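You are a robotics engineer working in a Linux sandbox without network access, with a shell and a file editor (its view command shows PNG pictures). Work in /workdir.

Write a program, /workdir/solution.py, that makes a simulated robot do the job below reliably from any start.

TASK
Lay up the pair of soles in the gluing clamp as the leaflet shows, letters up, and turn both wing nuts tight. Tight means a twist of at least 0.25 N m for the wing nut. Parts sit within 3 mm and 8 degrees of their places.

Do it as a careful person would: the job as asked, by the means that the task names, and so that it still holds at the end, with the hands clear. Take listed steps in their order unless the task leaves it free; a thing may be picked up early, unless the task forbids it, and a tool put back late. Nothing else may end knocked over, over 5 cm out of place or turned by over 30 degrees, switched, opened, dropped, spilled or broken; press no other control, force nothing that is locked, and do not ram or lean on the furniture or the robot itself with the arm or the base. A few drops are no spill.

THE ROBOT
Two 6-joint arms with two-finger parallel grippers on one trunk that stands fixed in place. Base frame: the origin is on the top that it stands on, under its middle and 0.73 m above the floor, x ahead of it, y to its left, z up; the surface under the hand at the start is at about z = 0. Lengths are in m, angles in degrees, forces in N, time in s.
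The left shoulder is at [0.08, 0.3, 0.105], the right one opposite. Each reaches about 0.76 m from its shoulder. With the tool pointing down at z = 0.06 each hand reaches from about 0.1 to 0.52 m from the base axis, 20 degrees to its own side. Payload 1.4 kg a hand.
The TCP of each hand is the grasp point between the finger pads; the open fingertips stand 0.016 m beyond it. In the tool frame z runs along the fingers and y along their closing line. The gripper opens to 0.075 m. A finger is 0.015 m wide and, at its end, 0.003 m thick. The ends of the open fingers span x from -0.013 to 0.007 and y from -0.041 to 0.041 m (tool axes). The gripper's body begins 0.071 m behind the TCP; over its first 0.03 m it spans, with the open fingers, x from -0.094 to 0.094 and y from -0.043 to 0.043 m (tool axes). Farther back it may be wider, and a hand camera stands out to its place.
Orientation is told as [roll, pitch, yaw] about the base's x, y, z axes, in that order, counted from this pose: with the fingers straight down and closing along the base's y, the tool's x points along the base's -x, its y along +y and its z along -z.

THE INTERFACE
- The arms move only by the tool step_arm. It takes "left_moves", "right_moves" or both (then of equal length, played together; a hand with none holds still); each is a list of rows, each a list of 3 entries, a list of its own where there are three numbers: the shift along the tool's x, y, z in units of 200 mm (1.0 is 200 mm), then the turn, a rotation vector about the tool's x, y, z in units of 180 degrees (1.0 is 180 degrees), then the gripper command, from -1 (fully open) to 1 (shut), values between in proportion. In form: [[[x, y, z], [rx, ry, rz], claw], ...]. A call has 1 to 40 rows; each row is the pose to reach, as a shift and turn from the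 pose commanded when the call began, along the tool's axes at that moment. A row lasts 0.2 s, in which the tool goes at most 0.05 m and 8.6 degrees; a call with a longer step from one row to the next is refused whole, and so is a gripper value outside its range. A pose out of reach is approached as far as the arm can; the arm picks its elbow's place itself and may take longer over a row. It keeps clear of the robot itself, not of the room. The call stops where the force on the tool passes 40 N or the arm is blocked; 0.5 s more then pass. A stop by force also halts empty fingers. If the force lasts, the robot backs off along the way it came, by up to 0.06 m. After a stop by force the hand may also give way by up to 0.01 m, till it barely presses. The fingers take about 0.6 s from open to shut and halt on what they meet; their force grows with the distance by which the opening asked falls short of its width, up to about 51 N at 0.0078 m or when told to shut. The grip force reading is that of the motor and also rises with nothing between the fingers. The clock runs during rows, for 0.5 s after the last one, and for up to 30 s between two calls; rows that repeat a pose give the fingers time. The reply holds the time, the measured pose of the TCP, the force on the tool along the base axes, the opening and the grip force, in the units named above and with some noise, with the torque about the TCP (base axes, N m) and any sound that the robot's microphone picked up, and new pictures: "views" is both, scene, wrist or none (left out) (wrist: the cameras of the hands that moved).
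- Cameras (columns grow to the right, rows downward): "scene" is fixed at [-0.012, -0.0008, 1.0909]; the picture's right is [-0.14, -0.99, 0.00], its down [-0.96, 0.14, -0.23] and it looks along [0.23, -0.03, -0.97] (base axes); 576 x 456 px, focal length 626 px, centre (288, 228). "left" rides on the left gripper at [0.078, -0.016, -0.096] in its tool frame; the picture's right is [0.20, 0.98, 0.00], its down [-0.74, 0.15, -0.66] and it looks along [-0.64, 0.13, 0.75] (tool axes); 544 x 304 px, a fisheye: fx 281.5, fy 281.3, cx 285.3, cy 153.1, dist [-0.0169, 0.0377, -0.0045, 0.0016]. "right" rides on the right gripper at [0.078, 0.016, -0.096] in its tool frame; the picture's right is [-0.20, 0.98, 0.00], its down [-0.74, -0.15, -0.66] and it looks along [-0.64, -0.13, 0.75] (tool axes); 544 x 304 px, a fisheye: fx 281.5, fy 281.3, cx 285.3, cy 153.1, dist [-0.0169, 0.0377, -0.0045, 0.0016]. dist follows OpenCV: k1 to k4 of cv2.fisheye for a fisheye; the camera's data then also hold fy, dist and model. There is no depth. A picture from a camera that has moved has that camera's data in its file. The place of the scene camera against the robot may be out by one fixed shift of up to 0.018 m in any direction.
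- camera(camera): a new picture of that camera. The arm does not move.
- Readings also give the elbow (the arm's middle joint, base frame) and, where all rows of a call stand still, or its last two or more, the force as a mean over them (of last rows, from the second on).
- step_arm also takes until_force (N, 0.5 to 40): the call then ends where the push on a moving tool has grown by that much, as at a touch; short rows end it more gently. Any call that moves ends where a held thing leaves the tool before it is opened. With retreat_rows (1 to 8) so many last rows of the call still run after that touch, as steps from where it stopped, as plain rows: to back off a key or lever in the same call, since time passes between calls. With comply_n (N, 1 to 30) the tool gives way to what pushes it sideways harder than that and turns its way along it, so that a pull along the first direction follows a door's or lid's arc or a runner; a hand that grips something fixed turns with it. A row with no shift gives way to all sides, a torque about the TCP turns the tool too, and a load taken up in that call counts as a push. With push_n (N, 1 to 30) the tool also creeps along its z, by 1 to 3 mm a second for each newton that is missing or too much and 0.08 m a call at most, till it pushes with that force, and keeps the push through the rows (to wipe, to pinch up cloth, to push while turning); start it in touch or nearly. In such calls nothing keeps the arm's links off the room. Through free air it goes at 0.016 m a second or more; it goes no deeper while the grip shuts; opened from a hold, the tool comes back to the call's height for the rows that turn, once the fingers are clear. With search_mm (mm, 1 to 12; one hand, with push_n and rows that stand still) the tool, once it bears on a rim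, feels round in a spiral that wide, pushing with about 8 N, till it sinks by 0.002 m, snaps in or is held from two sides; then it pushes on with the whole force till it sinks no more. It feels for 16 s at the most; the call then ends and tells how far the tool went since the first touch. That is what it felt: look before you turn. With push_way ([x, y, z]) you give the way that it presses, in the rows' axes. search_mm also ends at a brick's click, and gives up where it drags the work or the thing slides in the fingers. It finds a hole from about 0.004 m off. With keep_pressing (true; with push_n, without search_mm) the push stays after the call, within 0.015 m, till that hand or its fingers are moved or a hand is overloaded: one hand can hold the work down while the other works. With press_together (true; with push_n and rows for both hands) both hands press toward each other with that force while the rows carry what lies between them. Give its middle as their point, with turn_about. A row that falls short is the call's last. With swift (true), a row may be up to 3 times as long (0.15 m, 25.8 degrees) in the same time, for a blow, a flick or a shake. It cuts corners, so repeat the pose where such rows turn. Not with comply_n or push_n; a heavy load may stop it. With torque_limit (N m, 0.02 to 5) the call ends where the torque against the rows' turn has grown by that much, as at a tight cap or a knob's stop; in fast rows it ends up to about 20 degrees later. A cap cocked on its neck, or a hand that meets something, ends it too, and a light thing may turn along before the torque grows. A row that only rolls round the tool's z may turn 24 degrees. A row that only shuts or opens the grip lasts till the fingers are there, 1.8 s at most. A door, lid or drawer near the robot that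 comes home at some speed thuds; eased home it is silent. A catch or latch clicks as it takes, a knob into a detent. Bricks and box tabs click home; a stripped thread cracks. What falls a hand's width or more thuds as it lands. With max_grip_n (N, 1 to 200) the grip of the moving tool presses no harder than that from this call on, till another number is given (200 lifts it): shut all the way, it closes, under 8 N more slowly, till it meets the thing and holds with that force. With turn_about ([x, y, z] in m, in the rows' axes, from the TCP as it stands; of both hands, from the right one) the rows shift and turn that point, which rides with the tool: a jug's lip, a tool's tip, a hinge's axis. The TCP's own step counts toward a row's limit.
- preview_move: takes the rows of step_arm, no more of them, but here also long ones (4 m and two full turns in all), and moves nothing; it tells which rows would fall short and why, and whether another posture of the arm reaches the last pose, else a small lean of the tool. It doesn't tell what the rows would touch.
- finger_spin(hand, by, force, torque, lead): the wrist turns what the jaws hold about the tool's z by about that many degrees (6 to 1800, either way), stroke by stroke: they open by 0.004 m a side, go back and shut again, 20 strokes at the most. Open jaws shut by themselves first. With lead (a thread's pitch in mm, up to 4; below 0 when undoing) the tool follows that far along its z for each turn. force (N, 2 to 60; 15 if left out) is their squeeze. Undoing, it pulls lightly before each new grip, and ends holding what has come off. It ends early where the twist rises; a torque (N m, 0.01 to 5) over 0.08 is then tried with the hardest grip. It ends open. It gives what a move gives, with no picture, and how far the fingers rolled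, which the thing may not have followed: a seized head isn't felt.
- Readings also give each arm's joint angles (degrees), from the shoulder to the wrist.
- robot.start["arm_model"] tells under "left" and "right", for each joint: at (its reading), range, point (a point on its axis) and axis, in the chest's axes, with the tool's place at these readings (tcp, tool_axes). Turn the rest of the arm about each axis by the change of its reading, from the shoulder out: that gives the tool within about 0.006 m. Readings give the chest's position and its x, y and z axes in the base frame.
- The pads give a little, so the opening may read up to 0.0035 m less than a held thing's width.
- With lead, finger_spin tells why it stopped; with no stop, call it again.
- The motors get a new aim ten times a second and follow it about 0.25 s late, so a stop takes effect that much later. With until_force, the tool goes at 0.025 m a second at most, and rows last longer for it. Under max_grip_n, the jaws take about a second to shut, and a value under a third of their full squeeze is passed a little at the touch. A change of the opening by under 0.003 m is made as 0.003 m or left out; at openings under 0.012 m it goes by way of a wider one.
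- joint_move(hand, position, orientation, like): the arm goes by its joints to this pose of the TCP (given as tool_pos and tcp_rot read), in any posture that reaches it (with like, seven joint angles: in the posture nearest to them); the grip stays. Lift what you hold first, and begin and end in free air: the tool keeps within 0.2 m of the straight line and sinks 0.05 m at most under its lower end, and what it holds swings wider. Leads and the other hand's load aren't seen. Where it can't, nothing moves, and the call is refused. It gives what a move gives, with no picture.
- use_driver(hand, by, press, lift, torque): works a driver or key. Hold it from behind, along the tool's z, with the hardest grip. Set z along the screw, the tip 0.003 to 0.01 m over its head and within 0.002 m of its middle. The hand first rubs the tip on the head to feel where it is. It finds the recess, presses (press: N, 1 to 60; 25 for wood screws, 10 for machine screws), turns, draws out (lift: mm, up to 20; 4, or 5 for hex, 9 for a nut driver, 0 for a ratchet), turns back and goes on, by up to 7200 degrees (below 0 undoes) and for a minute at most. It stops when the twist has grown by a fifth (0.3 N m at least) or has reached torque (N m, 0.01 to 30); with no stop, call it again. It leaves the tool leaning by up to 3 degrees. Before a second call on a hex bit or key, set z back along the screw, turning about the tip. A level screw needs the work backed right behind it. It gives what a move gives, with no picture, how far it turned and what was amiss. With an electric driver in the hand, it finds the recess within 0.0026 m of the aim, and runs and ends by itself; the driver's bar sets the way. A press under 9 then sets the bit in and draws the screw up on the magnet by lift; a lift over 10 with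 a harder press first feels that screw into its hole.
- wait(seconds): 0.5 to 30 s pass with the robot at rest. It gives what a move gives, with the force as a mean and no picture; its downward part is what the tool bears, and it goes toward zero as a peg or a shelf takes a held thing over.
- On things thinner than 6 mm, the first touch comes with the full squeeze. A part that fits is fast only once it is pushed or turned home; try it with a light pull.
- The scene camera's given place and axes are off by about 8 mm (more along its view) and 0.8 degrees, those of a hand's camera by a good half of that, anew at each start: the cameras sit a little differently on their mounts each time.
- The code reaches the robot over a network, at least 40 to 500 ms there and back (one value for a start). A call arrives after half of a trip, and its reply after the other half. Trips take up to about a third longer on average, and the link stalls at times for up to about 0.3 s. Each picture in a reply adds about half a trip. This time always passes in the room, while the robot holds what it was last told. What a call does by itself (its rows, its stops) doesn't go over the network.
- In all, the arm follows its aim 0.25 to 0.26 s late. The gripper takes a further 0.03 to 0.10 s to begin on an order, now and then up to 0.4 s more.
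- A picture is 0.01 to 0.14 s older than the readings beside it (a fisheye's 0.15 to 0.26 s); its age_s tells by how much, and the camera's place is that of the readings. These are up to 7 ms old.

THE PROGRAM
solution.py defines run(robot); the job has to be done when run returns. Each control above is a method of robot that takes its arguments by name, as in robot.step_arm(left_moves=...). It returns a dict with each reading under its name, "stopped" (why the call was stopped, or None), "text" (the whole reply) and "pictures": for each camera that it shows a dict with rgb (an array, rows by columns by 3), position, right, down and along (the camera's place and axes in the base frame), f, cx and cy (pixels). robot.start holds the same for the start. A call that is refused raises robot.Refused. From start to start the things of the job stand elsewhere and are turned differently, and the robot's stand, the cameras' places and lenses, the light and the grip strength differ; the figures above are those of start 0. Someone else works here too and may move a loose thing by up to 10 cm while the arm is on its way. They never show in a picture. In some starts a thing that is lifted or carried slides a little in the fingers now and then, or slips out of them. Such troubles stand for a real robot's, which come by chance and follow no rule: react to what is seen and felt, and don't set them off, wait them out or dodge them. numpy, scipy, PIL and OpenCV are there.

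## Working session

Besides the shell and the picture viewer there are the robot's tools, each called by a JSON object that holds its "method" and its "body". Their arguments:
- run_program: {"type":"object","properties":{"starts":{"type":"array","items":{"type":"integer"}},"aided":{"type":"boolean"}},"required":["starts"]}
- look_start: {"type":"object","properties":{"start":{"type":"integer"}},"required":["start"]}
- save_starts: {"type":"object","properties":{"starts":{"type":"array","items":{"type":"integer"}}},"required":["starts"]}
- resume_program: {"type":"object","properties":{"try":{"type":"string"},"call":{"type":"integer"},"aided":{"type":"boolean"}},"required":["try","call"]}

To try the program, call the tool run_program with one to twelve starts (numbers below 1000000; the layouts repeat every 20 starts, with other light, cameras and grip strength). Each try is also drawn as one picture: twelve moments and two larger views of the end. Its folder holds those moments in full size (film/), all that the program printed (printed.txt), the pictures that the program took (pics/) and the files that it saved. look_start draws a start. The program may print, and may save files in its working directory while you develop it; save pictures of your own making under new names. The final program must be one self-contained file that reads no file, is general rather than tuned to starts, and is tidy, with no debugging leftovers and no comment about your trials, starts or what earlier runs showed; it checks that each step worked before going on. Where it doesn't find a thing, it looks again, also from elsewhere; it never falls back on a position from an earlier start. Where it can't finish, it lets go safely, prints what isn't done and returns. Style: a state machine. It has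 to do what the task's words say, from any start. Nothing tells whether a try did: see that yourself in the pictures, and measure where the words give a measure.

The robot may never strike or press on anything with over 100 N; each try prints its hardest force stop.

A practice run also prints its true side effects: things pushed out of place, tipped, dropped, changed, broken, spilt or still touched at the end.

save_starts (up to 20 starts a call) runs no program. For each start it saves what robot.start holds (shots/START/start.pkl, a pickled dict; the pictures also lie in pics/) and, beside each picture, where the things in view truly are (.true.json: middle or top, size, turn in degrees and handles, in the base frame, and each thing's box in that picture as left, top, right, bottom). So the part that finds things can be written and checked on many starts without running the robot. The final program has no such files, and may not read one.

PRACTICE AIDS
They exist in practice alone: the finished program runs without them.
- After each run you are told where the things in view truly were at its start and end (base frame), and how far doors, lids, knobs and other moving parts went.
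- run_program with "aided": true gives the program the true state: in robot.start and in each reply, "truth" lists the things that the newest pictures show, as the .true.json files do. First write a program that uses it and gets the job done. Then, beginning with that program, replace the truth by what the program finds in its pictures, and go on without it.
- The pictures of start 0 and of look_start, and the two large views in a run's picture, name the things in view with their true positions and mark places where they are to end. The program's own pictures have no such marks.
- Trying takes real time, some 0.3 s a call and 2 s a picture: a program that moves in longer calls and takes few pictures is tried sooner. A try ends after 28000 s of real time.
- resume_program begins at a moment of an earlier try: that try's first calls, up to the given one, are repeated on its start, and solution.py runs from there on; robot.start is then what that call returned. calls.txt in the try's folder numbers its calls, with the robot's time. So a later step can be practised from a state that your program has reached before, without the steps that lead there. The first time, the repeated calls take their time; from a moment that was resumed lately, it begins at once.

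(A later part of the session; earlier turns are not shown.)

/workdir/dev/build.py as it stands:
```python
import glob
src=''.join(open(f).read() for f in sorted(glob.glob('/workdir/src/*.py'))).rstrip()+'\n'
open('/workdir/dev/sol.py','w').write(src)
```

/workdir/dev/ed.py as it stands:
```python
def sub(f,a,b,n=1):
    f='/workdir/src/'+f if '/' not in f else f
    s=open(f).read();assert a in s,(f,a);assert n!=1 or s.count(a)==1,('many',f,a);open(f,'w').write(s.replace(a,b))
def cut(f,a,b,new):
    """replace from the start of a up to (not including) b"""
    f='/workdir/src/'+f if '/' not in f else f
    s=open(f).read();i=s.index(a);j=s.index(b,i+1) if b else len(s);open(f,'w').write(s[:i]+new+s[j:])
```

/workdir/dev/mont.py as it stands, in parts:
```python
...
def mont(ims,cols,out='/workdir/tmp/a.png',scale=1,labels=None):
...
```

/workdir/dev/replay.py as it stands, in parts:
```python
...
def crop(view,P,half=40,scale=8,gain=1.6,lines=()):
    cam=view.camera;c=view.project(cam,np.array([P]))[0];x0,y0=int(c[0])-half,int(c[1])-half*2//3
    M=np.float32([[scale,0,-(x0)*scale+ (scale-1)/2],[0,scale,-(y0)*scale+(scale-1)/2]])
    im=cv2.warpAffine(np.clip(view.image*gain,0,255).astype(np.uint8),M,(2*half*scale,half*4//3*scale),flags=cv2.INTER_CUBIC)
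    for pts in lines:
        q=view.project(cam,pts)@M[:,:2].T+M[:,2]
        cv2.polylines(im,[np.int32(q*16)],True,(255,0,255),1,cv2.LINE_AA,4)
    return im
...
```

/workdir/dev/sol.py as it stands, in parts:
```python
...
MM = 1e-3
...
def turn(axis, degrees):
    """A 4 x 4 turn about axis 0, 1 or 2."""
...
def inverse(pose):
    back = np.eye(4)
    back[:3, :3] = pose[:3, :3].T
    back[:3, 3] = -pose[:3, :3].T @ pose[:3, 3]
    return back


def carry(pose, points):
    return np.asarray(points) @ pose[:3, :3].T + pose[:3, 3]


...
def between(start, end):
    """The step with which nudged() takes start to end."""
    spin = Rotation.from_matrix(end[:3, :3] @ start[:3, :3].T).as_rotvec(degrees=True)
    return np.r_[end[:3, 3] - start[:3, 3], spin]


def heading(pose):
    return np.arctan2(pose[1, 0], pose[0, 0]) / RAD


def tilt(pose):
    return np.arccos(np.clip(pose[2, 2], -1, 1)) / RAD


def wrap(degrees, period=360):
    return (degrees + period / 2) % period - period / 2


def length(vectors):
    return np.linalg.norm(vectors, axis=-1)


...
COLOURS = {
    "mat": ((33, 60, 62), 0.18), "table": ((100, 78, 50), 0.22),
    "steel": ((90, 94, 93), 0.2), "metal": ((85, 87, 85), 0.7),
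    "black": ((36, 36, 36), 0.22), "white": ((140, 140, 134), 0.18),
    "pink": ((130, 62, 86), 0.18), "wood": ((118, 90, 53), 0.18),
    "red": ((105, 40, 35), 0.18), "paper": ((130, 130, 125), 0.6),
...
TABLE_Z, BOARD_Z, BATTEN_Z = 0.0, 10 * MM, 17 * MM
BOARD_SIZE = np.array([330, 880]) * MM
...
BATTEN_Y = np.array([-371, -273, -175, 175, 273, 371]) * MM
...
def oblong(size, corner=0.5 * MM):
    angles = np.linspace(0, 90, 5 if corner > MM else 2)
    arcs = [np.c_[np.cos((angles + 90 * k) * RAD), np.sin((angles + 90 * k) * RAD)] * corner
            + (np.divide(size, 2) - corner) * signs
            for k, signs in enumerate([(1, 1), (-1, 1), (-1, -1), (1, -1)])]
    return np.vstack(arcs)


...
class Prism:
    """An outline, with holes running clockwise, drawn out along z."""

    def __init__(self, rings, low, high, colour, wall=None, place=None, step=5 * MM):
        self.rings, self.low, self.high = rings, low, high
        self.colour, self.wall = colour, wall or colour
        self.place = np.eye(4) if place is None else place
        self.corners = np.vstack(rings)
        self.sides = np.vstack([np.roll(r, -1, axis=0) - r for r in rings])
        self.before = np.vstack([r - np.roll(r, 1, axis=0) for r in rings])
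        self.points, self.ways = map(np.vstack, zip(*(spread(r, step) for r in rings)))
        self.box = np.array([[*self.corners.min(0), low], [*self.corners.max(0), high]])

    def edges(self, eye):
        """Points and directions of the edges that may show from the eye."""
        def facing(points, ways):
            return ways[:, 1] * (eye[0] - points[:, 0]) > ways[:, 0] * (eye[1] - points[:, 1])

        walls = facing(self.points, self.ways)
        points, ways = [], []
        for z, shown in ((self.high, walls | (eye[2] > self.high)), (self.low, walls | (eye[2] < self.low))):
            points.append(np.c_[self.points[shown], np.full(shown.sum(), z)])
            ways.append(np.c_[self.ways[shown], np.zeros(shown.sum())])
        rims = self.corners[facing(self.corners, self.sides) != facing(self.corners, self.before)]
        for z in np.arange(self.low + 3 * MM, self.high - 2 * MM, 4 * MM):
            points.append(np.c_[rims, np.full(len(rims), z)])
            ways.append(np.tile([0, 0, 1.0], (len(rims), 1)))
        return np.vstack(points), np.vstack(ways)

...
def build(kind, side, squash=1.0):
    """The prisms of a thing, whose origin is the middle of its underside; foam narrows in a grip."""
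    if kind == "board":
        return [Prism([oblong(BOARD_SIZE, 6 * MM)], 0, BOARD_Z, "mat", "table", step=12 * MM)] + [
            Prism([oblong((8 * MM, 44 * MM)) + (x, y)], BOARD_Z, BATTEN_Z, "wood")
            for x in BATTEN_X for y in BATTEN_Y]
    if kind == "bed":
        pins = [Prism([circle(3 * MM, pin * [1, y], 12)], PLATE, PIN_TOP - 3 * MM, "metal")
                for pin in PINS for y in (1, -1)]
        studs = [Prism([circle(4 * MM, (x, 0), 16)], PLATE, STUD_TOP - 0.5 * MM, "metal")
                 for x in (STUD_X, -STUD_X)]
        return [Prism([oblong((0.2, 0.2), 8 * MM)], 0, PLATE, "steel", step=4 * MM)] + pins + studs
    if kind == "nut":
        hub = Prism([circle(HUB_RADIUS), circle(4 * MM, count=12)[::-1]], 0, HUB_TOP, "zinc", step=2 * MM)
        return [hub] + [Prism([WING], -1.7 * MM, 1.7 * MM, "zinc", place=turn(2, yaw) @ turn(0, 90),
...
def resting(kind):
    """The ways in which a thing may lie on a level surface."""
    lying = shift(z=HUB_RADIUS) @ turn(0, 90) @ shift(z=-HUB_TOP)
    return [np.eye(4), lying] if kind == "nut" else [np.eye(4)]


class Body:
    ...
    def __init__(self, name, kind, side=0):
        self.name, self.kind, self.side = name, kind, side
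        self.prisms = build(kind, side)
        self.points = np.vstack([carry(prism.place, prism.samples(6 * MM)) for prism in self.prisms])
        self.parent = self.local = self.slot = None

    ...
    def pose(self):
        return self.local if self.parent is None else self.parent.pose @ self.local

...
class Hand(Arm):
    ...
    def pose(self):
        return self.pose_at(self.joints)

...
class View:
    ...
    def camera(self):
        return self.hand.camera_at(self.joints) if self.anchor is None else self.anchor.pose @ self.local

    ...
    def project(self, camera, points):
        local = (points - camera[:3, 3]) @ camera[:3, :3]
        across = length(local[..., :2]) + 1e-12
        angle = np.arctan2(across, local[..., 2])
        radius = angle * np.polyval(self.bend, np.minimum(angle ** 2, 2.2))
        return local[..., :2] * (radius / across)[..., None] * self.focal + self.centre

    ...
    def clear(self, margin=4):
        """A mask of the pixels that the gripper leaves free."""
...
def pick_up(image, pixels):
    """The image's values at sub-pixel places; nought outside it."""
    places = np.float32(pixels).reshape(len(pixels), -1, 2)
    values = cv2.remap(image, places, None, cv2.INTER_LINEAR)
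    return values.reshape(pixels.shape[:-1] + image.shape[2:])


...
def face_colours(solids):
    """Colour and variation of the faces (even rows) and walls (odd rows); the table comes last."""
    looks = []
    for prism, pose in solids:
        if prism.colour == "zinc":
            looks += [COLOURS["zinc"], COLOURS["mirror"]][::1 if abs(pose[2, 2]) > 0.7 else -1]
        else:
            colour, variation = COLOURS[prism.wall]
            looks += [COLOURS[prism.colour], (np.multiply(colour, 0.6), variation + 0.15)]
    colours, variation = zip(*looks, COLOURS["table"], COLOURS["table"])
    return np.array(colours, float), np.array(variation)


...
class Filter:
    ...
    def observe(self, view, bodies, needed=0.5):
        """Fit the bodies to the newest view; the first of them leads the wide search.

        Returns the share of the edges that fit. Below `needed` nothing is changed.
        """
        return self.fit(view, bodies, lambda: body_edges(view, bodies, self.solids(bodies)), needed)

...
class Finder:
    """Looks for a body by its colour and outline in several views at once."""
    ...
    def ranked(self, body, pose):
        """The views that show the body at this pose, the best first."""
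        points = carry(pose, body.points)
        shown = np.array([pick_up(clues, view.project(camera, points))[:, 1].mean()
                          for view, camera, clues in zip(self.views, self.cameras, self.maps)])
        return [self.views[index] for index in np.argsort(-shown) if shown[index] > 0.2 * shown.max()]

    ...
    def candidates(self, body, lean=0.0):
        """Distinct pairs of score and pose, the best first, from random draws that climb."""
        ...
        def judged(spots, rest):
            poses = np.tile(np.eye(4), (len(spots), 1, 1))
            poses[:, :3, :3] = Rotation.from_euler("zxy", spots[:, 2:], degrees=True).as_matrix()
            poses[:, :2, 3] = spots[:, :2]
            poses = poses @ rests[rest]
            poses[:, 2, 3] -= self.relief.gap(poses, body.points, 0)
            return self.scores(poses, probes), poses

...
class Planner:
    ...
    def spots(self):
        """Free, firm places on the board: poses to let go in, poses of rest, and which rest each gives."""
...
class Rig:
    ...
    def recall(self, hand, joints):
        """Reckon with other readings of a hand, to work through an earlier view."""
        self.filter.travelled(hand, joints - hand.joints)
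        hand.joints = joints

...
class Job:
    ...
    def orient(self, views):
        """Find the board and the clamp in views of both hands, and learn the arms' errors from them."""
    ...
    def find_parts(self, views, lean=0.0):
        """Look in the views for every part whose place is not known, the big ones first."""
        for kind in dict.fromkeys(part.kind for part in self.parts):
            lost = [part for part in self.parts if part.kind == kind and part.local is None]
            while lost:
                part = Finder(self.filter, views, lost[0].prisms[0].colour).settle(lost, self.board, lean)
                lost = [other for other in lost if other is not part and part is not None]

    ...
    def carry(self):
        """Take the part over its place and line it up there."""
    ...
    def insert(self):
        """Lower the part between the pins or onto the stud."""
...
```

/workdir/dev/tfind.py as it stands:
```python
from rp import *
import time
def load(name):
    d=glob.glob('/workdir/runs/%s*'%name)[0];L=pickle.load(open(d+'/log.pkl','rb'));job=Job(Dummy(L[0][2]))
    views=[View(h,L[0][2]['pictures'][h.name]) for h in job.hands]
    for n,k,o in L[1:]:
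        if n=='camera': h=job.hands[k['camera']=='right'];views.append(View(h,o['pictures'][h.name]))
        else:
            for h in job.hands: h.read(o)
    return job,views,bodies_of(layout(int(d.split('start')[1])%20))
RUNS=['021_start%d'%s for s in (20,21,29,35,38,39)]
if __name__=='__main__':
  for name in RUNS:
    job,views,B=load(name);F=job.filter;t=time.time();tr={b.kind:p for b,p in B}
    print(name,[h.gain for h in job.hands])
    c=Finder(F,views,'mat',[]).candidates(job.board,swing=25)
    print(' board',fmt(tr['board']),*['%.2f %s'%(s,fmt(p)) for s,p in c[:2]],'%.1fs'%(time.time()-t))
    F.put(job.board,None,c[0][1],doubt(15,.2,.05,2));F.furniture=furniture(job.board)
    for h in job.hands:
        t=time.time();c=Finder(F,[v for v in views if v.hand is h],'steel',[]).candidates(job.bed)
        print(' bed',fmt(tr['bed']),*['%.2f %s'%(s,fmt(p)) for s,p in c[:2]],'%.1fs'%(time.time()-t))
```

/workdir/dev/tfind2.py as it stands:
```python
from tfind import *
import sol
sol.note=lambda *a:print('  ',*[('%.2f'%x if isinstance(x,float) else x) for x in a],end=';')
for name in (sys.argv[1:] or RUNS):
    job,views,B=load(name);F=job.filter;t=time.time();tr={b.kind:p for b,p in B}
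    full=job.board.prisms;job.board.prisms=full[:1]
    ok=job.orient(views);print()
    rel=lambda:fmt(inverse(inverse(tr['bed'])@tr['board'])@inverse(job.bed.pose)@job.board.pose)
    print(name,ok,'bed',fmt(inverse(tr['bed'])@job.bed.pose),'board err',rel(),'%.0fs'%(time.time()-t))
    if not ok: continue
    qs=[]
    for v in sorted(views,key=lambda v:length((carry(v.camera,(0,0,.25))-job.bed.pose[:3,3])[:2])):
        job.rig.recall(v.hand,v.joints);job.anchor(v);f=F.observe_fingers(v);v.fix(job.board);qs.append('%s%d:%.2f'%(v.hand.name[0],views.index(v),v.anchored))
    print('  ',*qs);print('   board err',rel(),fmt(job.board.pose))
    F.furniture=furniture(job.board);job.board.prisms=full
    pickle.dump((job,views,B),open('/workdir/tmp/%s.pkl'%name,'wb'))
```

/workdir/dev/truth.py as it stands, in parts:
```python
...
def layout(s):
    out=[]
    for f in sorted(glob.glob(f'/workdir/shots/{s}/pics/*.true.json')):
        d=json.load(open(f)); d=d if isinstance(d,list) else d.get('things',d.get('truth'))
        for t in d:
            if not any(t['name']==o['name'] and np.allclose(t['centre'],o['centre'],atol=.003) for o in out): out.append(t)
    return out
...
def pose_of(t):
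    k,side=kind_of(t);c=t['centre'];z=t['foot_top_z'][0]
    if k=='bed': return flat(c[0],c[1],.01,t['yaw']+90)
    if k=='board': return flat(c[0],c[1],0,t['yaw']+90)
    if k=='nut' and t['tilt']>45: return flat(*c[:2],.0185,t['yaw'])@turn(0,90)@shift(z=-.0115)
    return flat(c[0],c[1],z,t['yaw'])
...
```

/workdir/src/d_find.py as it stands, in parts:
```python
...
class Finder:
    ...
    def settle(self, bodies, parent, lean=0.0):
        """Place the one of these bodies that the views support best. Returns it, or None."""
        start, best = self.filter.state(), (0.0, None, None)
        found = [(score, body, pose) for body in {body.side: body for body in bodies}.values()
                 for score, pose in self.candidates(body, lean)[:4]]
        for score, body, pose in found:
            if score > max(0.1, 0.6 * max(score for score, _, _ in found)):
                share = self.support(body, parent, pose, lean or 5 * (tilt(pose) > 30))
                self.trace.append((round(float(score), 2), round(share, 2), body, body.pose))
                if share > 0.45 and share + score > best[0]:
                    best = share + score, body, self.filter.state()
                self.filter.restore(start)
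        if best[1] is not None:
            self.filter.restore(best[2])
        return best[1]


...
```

View /workdir/tmp/a.png

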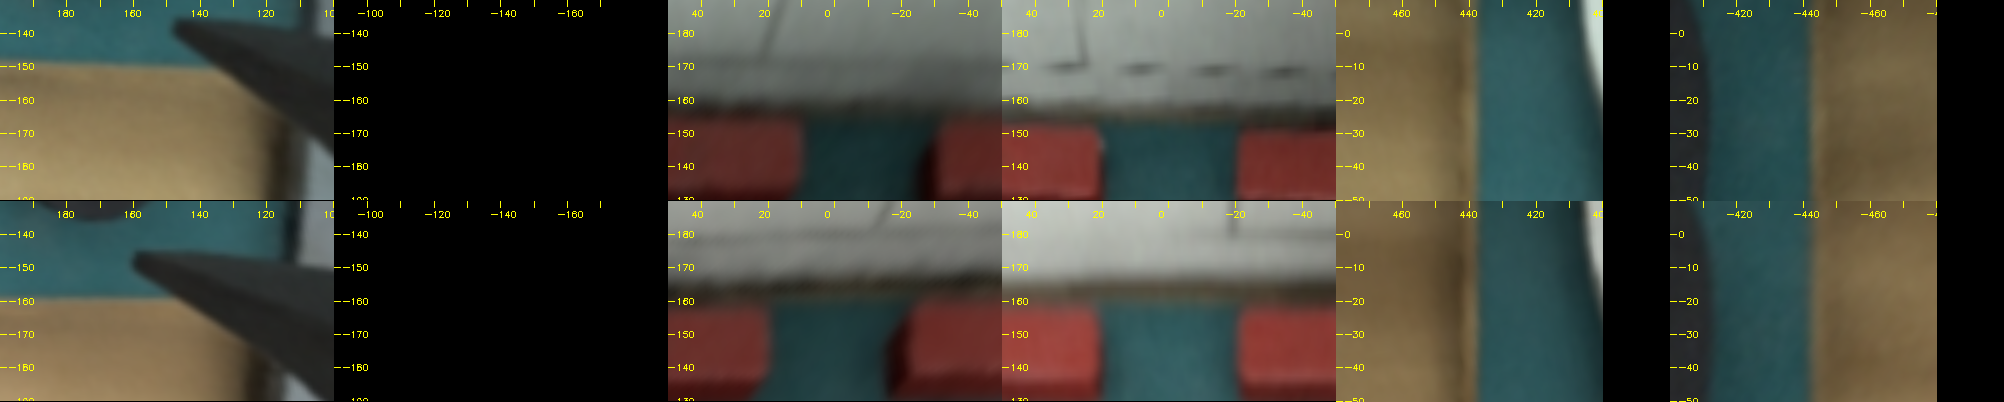

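```bash
cd /workdir/dev; cat > /workdir/tmp/t.py <<'EOF'
import sys; sys.path.insert(0,'/workdir/dev')
from tfind import *
import sol
sol.note=lambda *a:0
for name in RUNS[:4]:
    job,views,B=load(name);F=job.filter;tr={b.kind:p for b,p in B};job.board.prisms=job.board.prisms[:1]
    job.orient(views);out=[]
    for i in (7,13,12,6,5,11):
        v=views[i];job.rig.recall(v.hand,v.joints);q=F.observe(v,[job.bed]);frame=job.bed.pose@inverse(tr['bed'])@tr['board']
        for sx in (-1,1):
            xs=sx*np.arange(.14,.18,.00025);res=[]
            for y in np.arange(-.3,.3,.005):
                P=carry(frame,np.c_[xs,xs*0+y,xs*0+.01]);px=v.project(v.camera,P)
                if pick_up(v.clear(),px).min()<1 or length(P[80]-v.camera[:3,3])>.33: continue
                c=pick_up(v.image,px);t=(c[:,1]+c[:,2])/2/c[:,0]
                tl=t>1.45
                if tl[:8].all() and (t[-1]<1.2):
                    k=np.flatnonzero(t<1.25)[0]
                    if t[k:k+12].min()<.9: res.append(xs[k])
            if len(res)>3: out.append('%d:%.1f'%(i,np.median(res)*1000))
    print(name,*out)
EOF
python3 /workdir/tmp/t.py
```

```text
021_start20 6:-158.5 6:161.0
021_start21 12:-159.8 6:-158.3 5:-159.8
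021_start29 12:-159.5 6:-159.5 5:-159.5 11:-161.8
021_start35 12:-159.0 6:-158.3 5:-159.3 11:-162.0
```

```bash
cd /workdir; cat > tmp/e.py <<'EOF'
import sys; sys.path.insert(0,'/workdir/dev')
from ed import *
cut('a_shapes.py','''        return [Prism([oblong(BOARD_SIZE''','''    if kind == "bed"''','''        return [Prism([oblong(BOARD_SIZE - 10 * MM)], BOARD_Z - 0.01 * MM, BOARD_Z, "mat", step=12 * MM),
                Prism([oblong(BOARD_SIZE)], 0, BOARD_Z - 0.01 * MM, "table", step=1)] + [
            Prism([oblong((8 * MM, 44 * MM)) + (x, y)], BOARD_Z, BATTEN_Z, "wood")
            for x in BATTEN_X for y in BATTEN_Y]
''')
sub('a_shapes.py','''    def __init__(self, rings, low, high, colour, wall=None, place=None, step=5 * MM):
        self.rings, self.low, self.high = rings, low, high
        self.colour, self.wall = colour, wall or colour
''','''    def __init__(self, rings, low, high, colour, place=None, step=5 * MM):
        self.rings, self.low, self.high, self.colour = rings, low, high, colour
''')
sub('c_vision.py','''            colour, variation = COLOURS[prism.wall]
            looks += [COLOURS[prism.colour], (''','''            colour, variation = COLOURS[prism.colour]
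            looks += [(colour, variation), (''')
sub('a_shapes.py','''        for z, shown in ((self.high, walls | (eye[2] > self.high)), (self.low, walls | (eye[2] < self.low))):
''','''        faces = [(self.high, walls | (eye[2] > self.high)), (self.low, walls | (eye[2] < self.low))]
        for z, shown in faces[:1 + (self.high - self.low > MM)]:
''')
sub('/workdir/dev/tfind2.py','full[:1]','full[:2]')
EOF
python3 tmp/e.py; python3 dev/build.py; cd dev; (python3 tfind2.py 021_start20 021_start21 021_start29 > ../tmp/o1 & python3 tfind2.py 021_start35 021_start38 021_start39 > ../tmp/o2; wait); cat ../tmp/o1 ../tmp/o2 | grep -v lock
cat > tfind3.py <<'EOF'
from tfind import *
import sol
for name in (sys.argv[1:] or RUNS):
    job,views,B=pickle.load(open('/workdir/tmp/%s.pkl'%name,'rb'));tr={b.kind:p for b,p in B};t=time.time();Finder.trace.clear()
    job.find_parts(views);W=tr['board']@inverse(job.board.pose)
    def err(b,pose):
        c=[p for x,p in B if x.kind==b.kind];p=min(c,key=lambda p:length((p-W@pose)[:2,3]));x=[x for x,q in B if q is p][0]
        d=between(p,W@pose);per={'bar':180,'washer':1,'nut':180 if tilt(p)<30 else 360}.get(b.kind,360)
        return '%s%.0f,%.0f,%.0f/%.0f%s'%('WRONG' if x.side!=b.side else '',*d[:3]*1000,wrap(heading(W@pose)-heading(p),per),'' if abs(tilt(p)-tilt(pose))<30 else 'REST')
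    print(name,'%.0fs'%(time.time()-t),*['%s:%s'%(p.kind[:3],'LOST' if p.local is None else err(p,p.pose)) for p in job.parts])
    if len(sys.argv)==2:
        for s,q,b,p in Finder.trace: print('    ',b.name,s,q,err(b,p))
EOF
python3 tfind3.py 021_start35
```

```text
021_start20 True bed (3.3 -0.5 -0.0 | yaw -2.2 tilt 0.0) board err (1.8 1.1 0.0 | yaw 2.2 tilt 0.0) 7s
   r13:0.90 l7:0.87 l6:0.90 r12:0.97 r14:0.86 l5:0.98 r11:0.86 r15:0.87 l8:0.60 r1:0.90 l4:0.99 r10:1.00 l0:0.71 r9:0.82 l3:1.00 l2:0.45
   board err (-0.1 -0.4 -0.0 | yaw -0.4 tilt 0.0) (293.1 -68.2 -0.0 | yaw -0.4 tilt 0.0)
021_start21 True bed (3.2 -3.3 -0.0 | yaw -0.0 tilt 0.0) board err (7.9 7.4 0.0 | yaw 0.5 tilt 0.0) 10s
   r12:0.91 l7:0.90 r13:0.88 l6:0.91 r15:0.68 r11:0.87 l5:0.89 r14:0.67 r1:0.88 l8:0.75 r10:0.88 r9:0.71 l4:0.90 l0:0.46 l3:0.77 l2:0.30
   board err (-0.0 1.5 -0.1 | yaw -0.0 tilt 0.0) (349.6 -119.6 -0.1 | yaw -0.8 tilt 0.1)
021_start29 True bed (-5.6 10.3 -0.0 | yaw -0.7 tilt 0.0) board err (1.2 1.4 0.0 | yaw -0.3 tilt 0.0) 10s
   l7:0.92 r13:0.90 r12:0.97 l6:0.90 r14:0.87 r15:0.61 l5:0.94 r11:0.93 l8:0.84 r1:0.89 l4:0.74 r10:1.00 l0:0.79 r9:0.64 l3:0.96 l2:0.72
   board err (-0.3 -0.9 -0.1 | yaw -0.1 tilt 0.1) (329.1 -118.9 -0.1 | yaw -0.5 tilt 0.0)
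021_start35 True bed (-2.1 5.5 0.0 | yaw 0.9 tilt 0.0) board err (4.1 -1.2 -0.0 | yaw 0.1 tilt 0.0) 8s
   l7:0.93 r12:0.98 r13:0.91 l6:0.91 r11:0.89 l5:0.92 r14:0.50 r15:0.33 r1:0.74 l8:0.76 r10:0.93 l4:0.99 r9:0.67 l0:0.66 l3:1.00 l2:0.65
   board err (-0.4 -0.4 -0.0 | yaw -0.4 tilt 0.0) (350.2 -112.2 -0.1 | yaw 0.3 tilt 0.0)
021_start38 True bed (-0.3 -1.3 0.0 | yaw 1.1 tilt 0.0) board err (4.3 0.9 0.0 | yaw -0.6 tilt 0.0) 10s
   l7:0.90 r12:0.95 r13:0.86 l6:0.96 r15:0.74 r11:0.83 r14:0.72 l5:0.94 r1:0.78 l8:0.87 r10:0.76 r9:0.59 l4:0.99 l0:0.79 l3:1.00 l2:0.88
   board err (-0.3 1.7 -0.1 | yaw -0.2 tilt 0.0) (340.0 -109.6 -0.1 | yaw 0.6 tilt 0.1)
021_start39 True bed (2.9 4.2 -0.0 | yaw 2.8 tilt 0.0) board err (1.7 -5.8 -0.0 | yaw -1.8 tilt 0.0) 10s
   l7:0.88 r12:0.99 r13:0.89 l6:0.92 r14:0.73 r11:0.94 l5:0.94 r15:0.39 r1:0.81 l8:0.75 r10:0.87 l4:0.97 r9:0.67 l0:0.68 l3:1.00 l2:0.69
   board err (0.2 -0.9 -0.2 | yaw -0.2 tilt 0.0) (340.0 -109.3 -0.1 | yaw 0.9 tilt 0.0)
021_start35 44s out:0,-0,-1/0 out:0,0,-0/-0 mid:-3,-2,-0/-0 mid:-6,0,-0/0 foo:-0,1,1/-0 foo:0,0,-0/-1 pad:1,1,-0/0 pad:3,-1,-0/1 bar:0,-0,-0/1 bar:1,-2,-1/-0 was:2,2,-1/0 was:0,-0,-0/-0 nut:0,2,-0/0 nut:5,-0,-5/-0
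     left outsole 0.6 0.93 0,-0,-1/0
     left outsole 0.52 0.36 WRONG2,3,-0/-167
     left outsole 0.49 0.39 WRONG1,-11,0/-7
     left outsole 0.46 0.32 WRONG-19,-10,0/11
     right outsole 0.69 0.81 0,0,-0/-0
     right outsole 0.58 0.82 1,0,-0/-0
     right outsole 0.48 0.35 WRONG2,0,-0/168
     right outsole 0.44 0.44 WRONG0,12,-0/8
     right outsole 0.69 0.81 0,0,-0/-0
     right outsole 0.42 0.2 2,-5,0/169
     right outsole 0.42 0.25 1,-9,0/164
     right outsole 0.42 0.2 -11,-9,0/174
     left midsole 0.75 0.95 -3,-2,-0/-0
     left midsole 0.52 0.44 WRONG-2,-12,0/-8
     left midsole 0.46 0.23 WRONG-22,-7,0/12
     right midsole 0.76 0.88 -6,0,-0/0
     right midsole 0.61 0.39 WRONG-1,-1,0/166
     right midsole 0.51 0.47 WRONG-1,12,0/8
     right midsole 0.5 0.37 WRONG-1,10,-0/6
     right midsole 0.76 0.88 -6,0,-0/0
     right midsole 0.45 0.25 3,-6,0/171
     left footbed 0.78 0.86 -0,1,1/-0
     left footbed 0.6 0.42 WRONG2,0,0/-168
     left footbed 0.55 0.4 WRONG-0,-10,0/-8
     right footbed 0.85 0.96 0,0,-0/-1
     right footbed 0.61 0.35 WRONG2,-2,0/167
     right footbed 0.54 0.5 WRONG-0,14,1/8
     right footbed 0.54 0.45 WRONG-0,12,1/7
     left footbed 0.78 0.86 -0,1,1/-0
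     left pad 0.49 0.88 1,1,-0/0
     left pad 0.38 0.19 -35,31,0/170
     left pad 0.37 0.31 -45,37,0/180
     left pad 0.36 0.49 WRONG2,27,0/47
     right pad 0.42 0.89 3,-1,-0/1
     right pad 0.4 0.27 WRONG-16,-9,0/-32
     right pad 0.39 0.23 WRONG-14,2,0/-17
     right pad 0.39 0.29 WRONG-20,-13,0/-41
     right pad 0.42 0.89 3,-1,-0/1
     right pad 0.38 0.89 3,-1,-0/1
     right pad 0.34 0.62 3,1,0/3
     right pad 0.33 0.23 -21,12,0/-162
     bar 0.65 0.67 1,-2,-1/-0
     bar 0.57 0.47 1,-19,-0/-0
     bar 0.56 0.44 1,16,-0/-0
     bar 0.53 0.77 0,-0,-0/1
     bar 0.53 0.77 0,-0,-0/1
     bar 0.48 0.76 0,-0,-0/1
     bar 0.44 0.51 -1,25,-0/-0
     bar 0.43 0.5 1,-20,-0/-0
     washer 0.67 0.94 2,2,-1/-0
     washer 0.66 0.96 0,-0,-0/-0
     washer 0.64 0.47 -234,-371,-0/0
     washer 0.55 0.41 -236,-327,0/0
     washer 0.67 0.94 2,2,-1/0
     washer 0.64 0.46 -234,-371,-0/-0
     washer 0.55 0.41 -236,-327,0/-0
     nut 0.53 0.92 5,-0,-5/-0
     nut 0.34 0.23 -18,-0,-8/15REST
     nut 0.34 0.27 -4,-3,0/115
     nut 0.33 0.25 -4,-25,-1/159
     nut 0.41 0.86 0,2,-0/0
     nut 0.31 0.32 -209,-221,-1/-55
     nut 0.29 0.23 -20,6,-1/-56
     nut 0.29 0.19 -214,-232,-8/127REST
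```

```bash
cd /workdir; sed -i 's/if share > 0.45 and share + score/if share > 0.56 and share + score/' src/d_find.py; python3 dev/build.py; cd dev; (python3 tfind3.py 021_start20 021_start21 021_start29 > ../tmp/o1 & python3 tfind3.py 021_start38 021_start39 > ../tmp/o2; wait); cat ../tmp/o1 ../tmp/o2
```

```text
021_start20 74s out:-0,0,-0/-0 out:2,-0,-0/-0 mid:0,-0,-1/0 mid:-1,-1,-0/0 foo:-0,1,0/-0 foo:-0,0,-1/-0 pad:2,1,-0/1 pad:4,0,-0/-0 bar:-2,-3,-1/-1 bar:-0,1,-0/-0 was:1,-1,-0/0 was:0,1,-0/-0 nut:1,1,-1/0 nut:3,-3,-3/-1
021_start21 92s out:0,-0,-0/0 out:-0,-1,-0/-0 mid:0,0,-0/-0 mid:-3,1,0/0 foo:0,1,1/-0 foo:-0,-3,-0/-0 pad:-2,0,-0/-0 pad:1,-1,-0/-0 bar:-1,-4,-0/0 bar:1,-1,0/-0 was:0,-1,0/-0 was:2,2,-0/-0 nut:LOST nut:0,-4,-0/1
021_start29 54s out:0,-1,-1/-0 out:0,-0,-0/-0 mid:-2,-0,-0/0 mid:-2,1,-0/0 foo:0,-1,0/-0 foo:-1,0,0/-0 pad:0,1,-0/0 pad:3,1,0/0 bar:1,3,0/0 bar:1,1,-0/-0 was:0,0,-0/-0 was:2,2,-0/-0 nut:0,1,0/0 nut:0,-1,-0/-0
021_start38 76s out:0,-0,-1/-0 out:-0,-0,-0/-0 mid:0,1,0/-0 mid:-2,-1,-0/0 foo:0,-2,0/0 foo:-0,-0,0/-0 pad:3,-2,-1/-0 pad:1,-2,0/0 bar:0,1,-0/-0 bar:-0,1,-0/0 was:1,4,-0/-0 was:1,1,-1/0 nut:LOST nut:2,1,-1/1
021_start39 90s out:0,-1,-1/-0 out:0,-0,-0/-0 mid:-0,0,0/-0 mid:-3,0,0/0 foo:0,-1,0/-0 foo:-1,-0,0/-0 pad:1,-0,-0/0 pad:1,-1,-0/-0 bar:-0,3,-0/-0 bar:-0,1,-0/-0 was:1,3,-0/-0 was:0,3,-0/0 nut:0,-0,-0/-0 nut:1,3,-1/0
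```

```bash
cd /workdir/dev; (python3 tfind3.py 021_start21 > ../tmp/o1 & python3 tfind3.py 021_start38 > ../tmp/o2; wait); grep -h -E "^021|  nut" ../tmp/o1 ../tmp/o2; cat ../src/d_find.py | sed -n 1,200p | tail -n 110
```

```text
021_start21 77s out:0,-0,-0/0 out:-0,-1,-0/-0 mid:0,0,-0/-0 mid:-3,1,0/0 foo:0,1,1/-0 foo:-0,-3,-0/-0 pad:-2,0,-0/-0 pad:1,-1,-0/-0 bar:-1,-4,-0/0 bar:1,-1,0/-0 was:0,-1,0/-0 was:2,2,-0/-0 nut:LOST nut:0,-4,-0/1
     nut 0.35 0.77 0,-4,-0/1
     nut 0.31 0.29 -206,-344,5/129
     nut 0.3 0.36 -10,-5,10/-2REST
     nut 0.29 0.34 1,-4,-0/-60
     nut 0.31 0.33 -206,-344,5/131
     nut 0.3 0.3 -208,-344,-4/-76REST
     nut 0.29 0.24 -208,-342,-8/-70REST
     nut 0.28 0.33 -207,-350,-8/-62REST
021_start38 75s out:0,-0,-1/-0 out:-0,-0,-0/-0 mid:0,1,0/-0 mid:-2,-1,-0/0 foo:0,-2,0/0 foo:-0,-0,0/-0 pad:3,-2,-1/-0 pad:1,-2,0/0 bar:0,1,-0/-0 bar:-0,1,-0/0 was:1,4,-0/-0 was:1,1,-1/0 nut:LOST nut:2,1,-1/1
     nut 0.6 0.88 2,1,-1/1
     nut 0.42 0.37 -1,24,-3/62
     nut 0.38 0.23 -7,19,-9/24REST
     nut 0.38 0.2 -13,-12,-8/-18REST
     nut 0.28 0.44 -228,-274,-2/8
     nut 0.28 0.27 -244,-237,-8/-10REST
     nut 0.26 0.19 -243,594,-10/-23
     nut 0.26 0.12 -223,581,-10/8
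    def middle(self):
        """The pose of the smallest oblong round all that has the colour, or None."""
        places = self.places[self.odds > 0.004]
        if len(places) < 500:
            return None
        turns = [turn(2, yaw) for yaw in np.arange(-30, 30, 0.5)]
        boxes = np.array([np.percentile(places @ pose[:2, :2], (0.1, 99.9), axis=0) for pose in turns])
        best = np.ptp(boxes, axis=1).prod(1).argmin()
        return turns[best] @ shift(*boxes[best].mean(0))

    def ranked(self, body, pose):
        """The views that show the body at this pose, the best first."""
        points = carry(pose, body.points)
        shown = np.array([pick_up(clues, view.project(camera, points))[:, 1].mean()
                          for view, camera, clues in zip(self.views, self.cameras, self.maps)])
        return [self.views[index] for index in np.argsort(-shown) if shown[index] > 0.2 * shown.max()]

    @staticmethod
    def probes(body):
        """Points inside and outside the body's outline, on its lower and its upper face."""
        size = np.ptp(body.points)
        gap, rings = 1.5 * MM + 0.008 * size, []
        for prism in body.prisms[:3 if body.kind == "nut" else 1]:
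            rim, ways = spread(prism.rings[0], 4 * MM + 0.05 * size)
            rim, ways = (values[::1 + len(rim) // 60] for values in (rim, ways))
            far, out = np.arange(len(rim))[:, None] % 3 == 0, gap * ways[:, ::-1] * [1, -1]
            inner = np.where(far, 0.3 * rim.mean(0) + 0.7 * rim, rim - out)
            rings.append([carry(prism.place, np.c_[ring, np.full(len(rim), z)])
                          for ring in (inner, rim + out + 2 * far * out) for z in (prism.low, prism.high)])
        return np.concatenate(rings, axis=1)

    def scores(self, poses, probes):
        """Up to 1: how well the inside shows the colour, and the outside does not."""
        points = carry_all(poses, probes.reshape(-1, 3)).astype(np.float32)
        total = np.zeros(points.shape[:2] + (2,), np.float32)
        for view, camera, clues in zip(self.views, self.cameras, self.maps):
            near = length(poses[:, :2, 3] - carry(camera, (0, 0, 0.2))[:2]) < 0.2 + np.ptp(probes) / 2
            if near.any():
                total[near] += pick_up(clues, view.project(np.float32(camera), points[near]))
        speaks = (total[..., 0] / (total[..., 1] + 0.1)).reshape(len(poses), 4, -1)
        return (speaks[:, :2].mean(1) - speaks[:, 2:].min(1)).mean(1) / 2

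    def candidates(self, body, lean=0.0):
        """Distinct pairs of score and pose, the best first, from random draws that climb."""
        probes, size, rests = self.probes(body), np.ptp(body.points), np.array(resting(body.kind))
        draws, climbers, children = 2500, 24, 24

        def judged(spots, rest):
            poses = np.tile(np.eye(4), (len(spots), 1, 1))
            poses[:, :3, :3] = Rotation.from_euler("zxy", spots[:, 2:], degrees=True).as_matrix()
            poses[:, :2, 3] = spots[:, :2]
            poses = poses @ rests[rest]
            poses[:, 2, 3] -= self.relief.gap(poses, body.points, 0)
            return self.scores(poses, probes), poses

        if self.odds.sum() == 0:
            return []
        rest, yaws = self.random.integers(len(rests), size=draws), self.random.uniform(0, 360, draws)
        spots = np.c_[self.random.choice(self.places, draws, p=self.odds / self.odds.sum()), yaws,
                      self.random.normal(0, lean, (draws, 2))]
        offsets = 0.7 * self.random.choice(body.points, draws)
        spots[:, :2] -= Rotation.from_euler("z", yaws, degrees=True).apply(offsets)[:, :2]
        best = np.argsort(-judged(spots, rest)[0])[:climbers]
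        spots, rest = spots[best], rest[best]
        for scale in 0.72 ** np.arange(9):
            steps = self.random.normal(0, scale, (climbers, children, 5)) * (np.arange(children) > 0)[:, None]
            tried = (spots[:, None] + steps * [*[3 * MM + 0.04 * size] * 2, 10 if size > 0.1 else 30, lean, lean])
            scores, poses = judged(tried.reshape(-1, 5), rest.repeat(children))
            best = scores.reshape(climbers, -1).argmax(1) + children * np.arange(climbers)
            spots = tried.reshape(-1, 5)[best]
        found = []
        for index in best[np.argsort(-scores[best])]:
            if all(apart(body, poses[index], pose) for _, pose in found):
                found.append((scores[index], poses[index]))
        return found

    def support(self, body, parent, pose, lean):
        """Put the body at a pose and fit it to the best views; returns the share of edges that fit."""
        fits = []
        self.filter.put(body, parent, pose, doubt(2.5, 0.3 + lean, 0.2 + lean, 3 if np.ptp(body.points) > 0.1 else 10))
        for view in self.ranked(body, pose)[:3]:
            self.filter.loosen(body, doubt(1.5, 0.2, 0.1, 0.5))
            view.edges = None
            self.filter.observe(view, [body], 0.35)
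            fits += [] if view.edges is None else list(view.edges.fits)
        return sum(fits) / (len(fits) + 5)

    def settle(self, bodies, parent, lean=0.0):
        """Place the one of these bodies that the views support best. Returns it, or None."""
        start, best = self.filter.state(), (0.0, None, None)
        found = [(score, body, pose) for body in {body.side: body for body in bodies}.values()
                 for score, pose in self.candidates(body, lean)[:4]]
        for score, body, pose in found:
            if score > max(0.1, 0.6 * max(score for score, _, _ in found)):
                share = self.support(body, parent, pose, lean or 5 * (tilt(pose) > 30))
                self.trace.append((round(float(score), 2), round(share, 2), body, body.pose))
                if share > 0.56 and share + score > best[0]:
                    best = share + score, body, self.filter.state()
                self.filter.restore(start)
        if best[1] is not None:
            self.filter.restore(best[2])
        return best[1]


def apart(body, first, second):
    """Whether a body takes up clearly different room in two poses."""
    ours, theirs = carry(first, body.points[::3]), carry(second, body.points)
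    return length(ours[:, None] - theirs).min(1).max() > 5 * MM
```

```bash
cd /workdir/dev; cat > /workdir/tmp/t.py <<'EOF'
import sys; sys.path.insert(0,'/workdir/dev')
from tfind import *
ims=[]
for name in ('021_start21','021_start38','021_start39'):
    job,views,B=pickle.load(open('/workdir/tmp/%s.pkl'%name,'rb'));tr={b.kind:p for b,p in B};W=job.board.pose@inverse(tr['board'])
    s=int(name[-2:])%20
    print([(t['centre'],t['yaw'],t['tilt'],t['foot_top_z']) for t in layout(s) if 'nut' in t['name']])
    b,p=[(b,p) for b,p in B if b.kind=='nut'][0 if s!=1 else 1]
    f=Finder(job.filter,views,'zinc');b.local=W@p
    for v in f.ranked(b,b.local)[:4]:
        m=f.maps[views.index(v)]
        ims.append(crop(v,b.local[:3,3],half=42,scale=5))
mont(ims,4)
EOF
python3 /workdir/tmp/t.py
```

```text
[([0.431, 0.004, 0.022], -90.0, 0, [0.01, 0.033]), ([0.404, -0.12, 0.018], 179.0, 90, [0.004, 0.033])]
[([0.406, -0.057, 0.018], 161.0, 90, [0.004, 0.033]), ([0.424, -0.241, 0.019], -104.0, 90, [0.01, 0.027])]
[([0.424, 0.064, 0.019], -50.0, 90, [0.01, 0.027]), ([0.417, -0.202, 0.019], 76.0, 90, [0.01, 0.027])]
```

View /workdir/tmp/a.png

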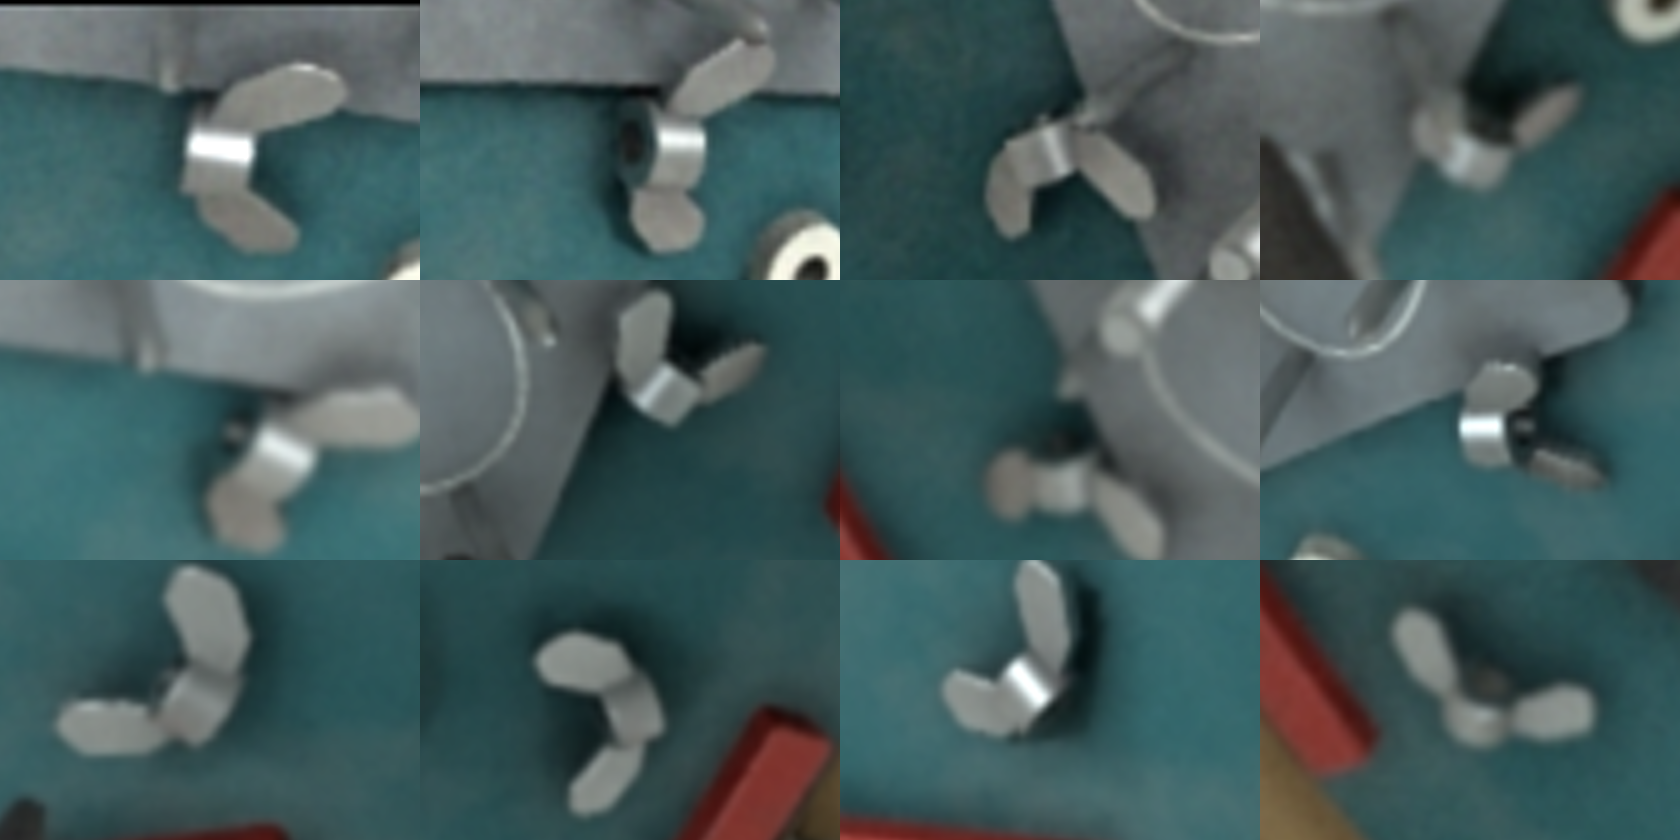

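```bash
cd /workdir; cat > tmp/e.py <<'EOF'
import sys; sys.path.insert(0,'/workdir/dev')
from ed import *
sub('a_shapes.py','return [np.eye(4), lying] if kind == "nut" else [np.eye(4)]','return [np.eye(4)] + [lying @ turn(2, roll) for roll in (0, -14, 14) if kind == "nut"]')
sub('d_find.py','''        best = np.argsort(-judged(spots, rest)[0])[:climbers]
''','''        order = np.argsort(-judged(spots, rest)[0])[:400]
        crowd = np.tril(length(spots[order, None, :2] - spots[order, :2]) < 0.03).sum(1)
        best = order[np.argsort(crowd > 7, kind="stable")[:climbers]]
''')
sub('d_find.py','draws, climbers, children = 2500, 24, 24','draws, climbers, children = 2500 if size > 0.1 else 5000, 24, 20')
sub('d_find.py','self.candidates(body, lean)[:4]]','self.candidates(body, lean)[:4 if np.ptp(body.points) > 0.1 else 8]]')
sub('/workdir/dev/tfind3.py',"    if len(sys.argv)==2:","    pickle.dump((job,None,B),open('/workdir/tmp/%s_f.pkl'%name,'wb'))\n    if len(sys.argv)==2:")
EOF
python3 tmp/e.py; python3 dev/build.py; cd dev; (python3 -m cProfile -o ../tmp/prof tfind3.py 021_start21 > ../tmp/o1 & python3 tfind3.py 021_start38 > ../tmp/o2; wait); grep -h -E "^021|  nut" ../tmp/o1 ../tmp/o2; python3 -c "
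import pstats;pstats.Stats('../tmp/prof').sort_stats('cumtime').print_stats(22)" | grep -E "sol.py|remap|method" | cut -c1-130
```

```text
021_start21 102s out:0,-0,-0/0 out:-0,-1,-0/-0 mid:0,0,-0/-0 mid:-3,1,0/0 foo:0,1,1/-0 foo:-0,-3,-0/-0 pad:-2,0,-0/-0 pad:1,-1,-0/-0 bar:-1,-4,-0/0 bar:1,-1,0/-0 was:0,-1,0/0 was:2,2,-0/-0 nut:LOST nut:0,-4,-0/1
     nut 0.36 0.77 0,-4,-0/1
     nut 0.3 0.34 -10,-5,10/-2REST
     nut 0.3 0.3 -208,-344,-4/104REST
     nut 0.3 0.31 -6,-7,7/5REST
     nut 0.28 0.06 -223,509,-1/86REST
     nut 0.28 0.1 -223,509,-1/-87REST
     nut 0.28 0.42 -219,-383,2/-89
     nut 0.27 0.75 -0,-6,1/0
     nut 0.29 0.33 -196,-350,3/90
     nut 0.28 0.27 -207,-345,-9/-76REST
     nut 0.28 0.29 -203,-343,3/124
     nut 0.28 0.1 -207,509,-1/-87REST
     nut 0.27 0.31 -192,-384,0/88
     nut 0.27 0.35 -199,-357,21/95
     nut 0.27 0.06 -231,507,-1/-73REST
     nut 0.27 0.06 -49,505,-1/87REST
021_start38 94s out:0,-0,-1/-0 out:-0,-0,-0/-0 mid:0,1,0/-0 mid:-2,-1,-0/0 foo:0,-2,0/0 foo:-0,-0,1/-0 pad:3,-2,-1/-0 pad:1,-2,0/0 bar:0,1,-0/-0 bar:-0,2,-0/0 was:1,4,-0/0 was:1,1,-1/0 nut:2,5,-2/0 nut:2,1,-1/0
     nut 0.6 0.88 2,1,-1/0
     nut 0.56 0.88 2,1,-1/0
     nut 0.38 0.27 -7,2,0/-120
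     nut 0.38 0.2 -14,-12,-8/157REST
     nut 0.38 0.23 -6,18,-9/-158REST
     nut 0.32 0.32 -230,-287,0/10
     nut 0.3 0.71 2,5,-2/0
     nut 0.27 0.4 -229,-259,3/24
     nut 0.27 0.3 -253,-277,-2/-177
     nut 0.27 0.21 -241,-285,-8/56REST
     nut 0.26 0.12 -193,581,-10/22
     nut 0.26 0.08 -18,576,-9/14
     nut 0.26 0.05 -173,581,-10/15
    557/1    0.005    0.000  103.042  103.042 {built-in method builtins.exec}
        1    0.007    0.007  102.342  102.342 /workdir/dev/sol.py:1443(find_parts)
       14    0.003    0.000   62.687    4.478 /workdir/dev/sol.py:932(settle)
       80    0.007    0.000   49.567    0.620 /workdir/dev/sol.py:921(support)
      218    0.003    0.000   49.403    0.227 /workdir/dev/sol.py:731(observe)
      218    7.378    0.034   49.400    0.227 /workdir/dev/sol.py:741(fit)
       14    0.003    0.000   39.648    2.832 /workdir/dev/sol.py:834(__init__)
      238    0.004    0.000   37.967    0.160 /workdir/dev/sol.py:837(<genexpr>)
      224    4.415    0.020   37.963    0.169 /workdir/dev/sol.py:796(evidence)
   325593   25.813    0.000   25.813    0.000 {method 'reduce' of 'numpy.ufunc' objects}
     3264    0.461    0.000   18.385    0.006 /workdir/dev/sol.py:792(likeness)
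     4572    5.382    0.001   18.189    0.004 /workdir/dev/sol.py:515(misfit)
    35907    5.367    0.000   16.397    0.000 /workdir/dev/sol.py:207(hit)
      878    0.528    0.001   16.186    0.018 /workdir/dev/sol.py:523(cast)
    28167    0.074    0.000   13.249    0.000 /workdir/dev/sol.py:84(length)
       18    0.070    0.004   13.089    0.727 /workdir/dev/sol.py:885(candidates)
      180    0.232    0.001   10.794    0.060 /workdir/dev/sol.py:890(judged)
      180    0.499    0.003    8.901    0.049 /workdir/dev/sol.py:874(scores)
      654    0.026    0.000    7.717    0.012 /workdir/dev/sol.py:736(<lambda>)
```

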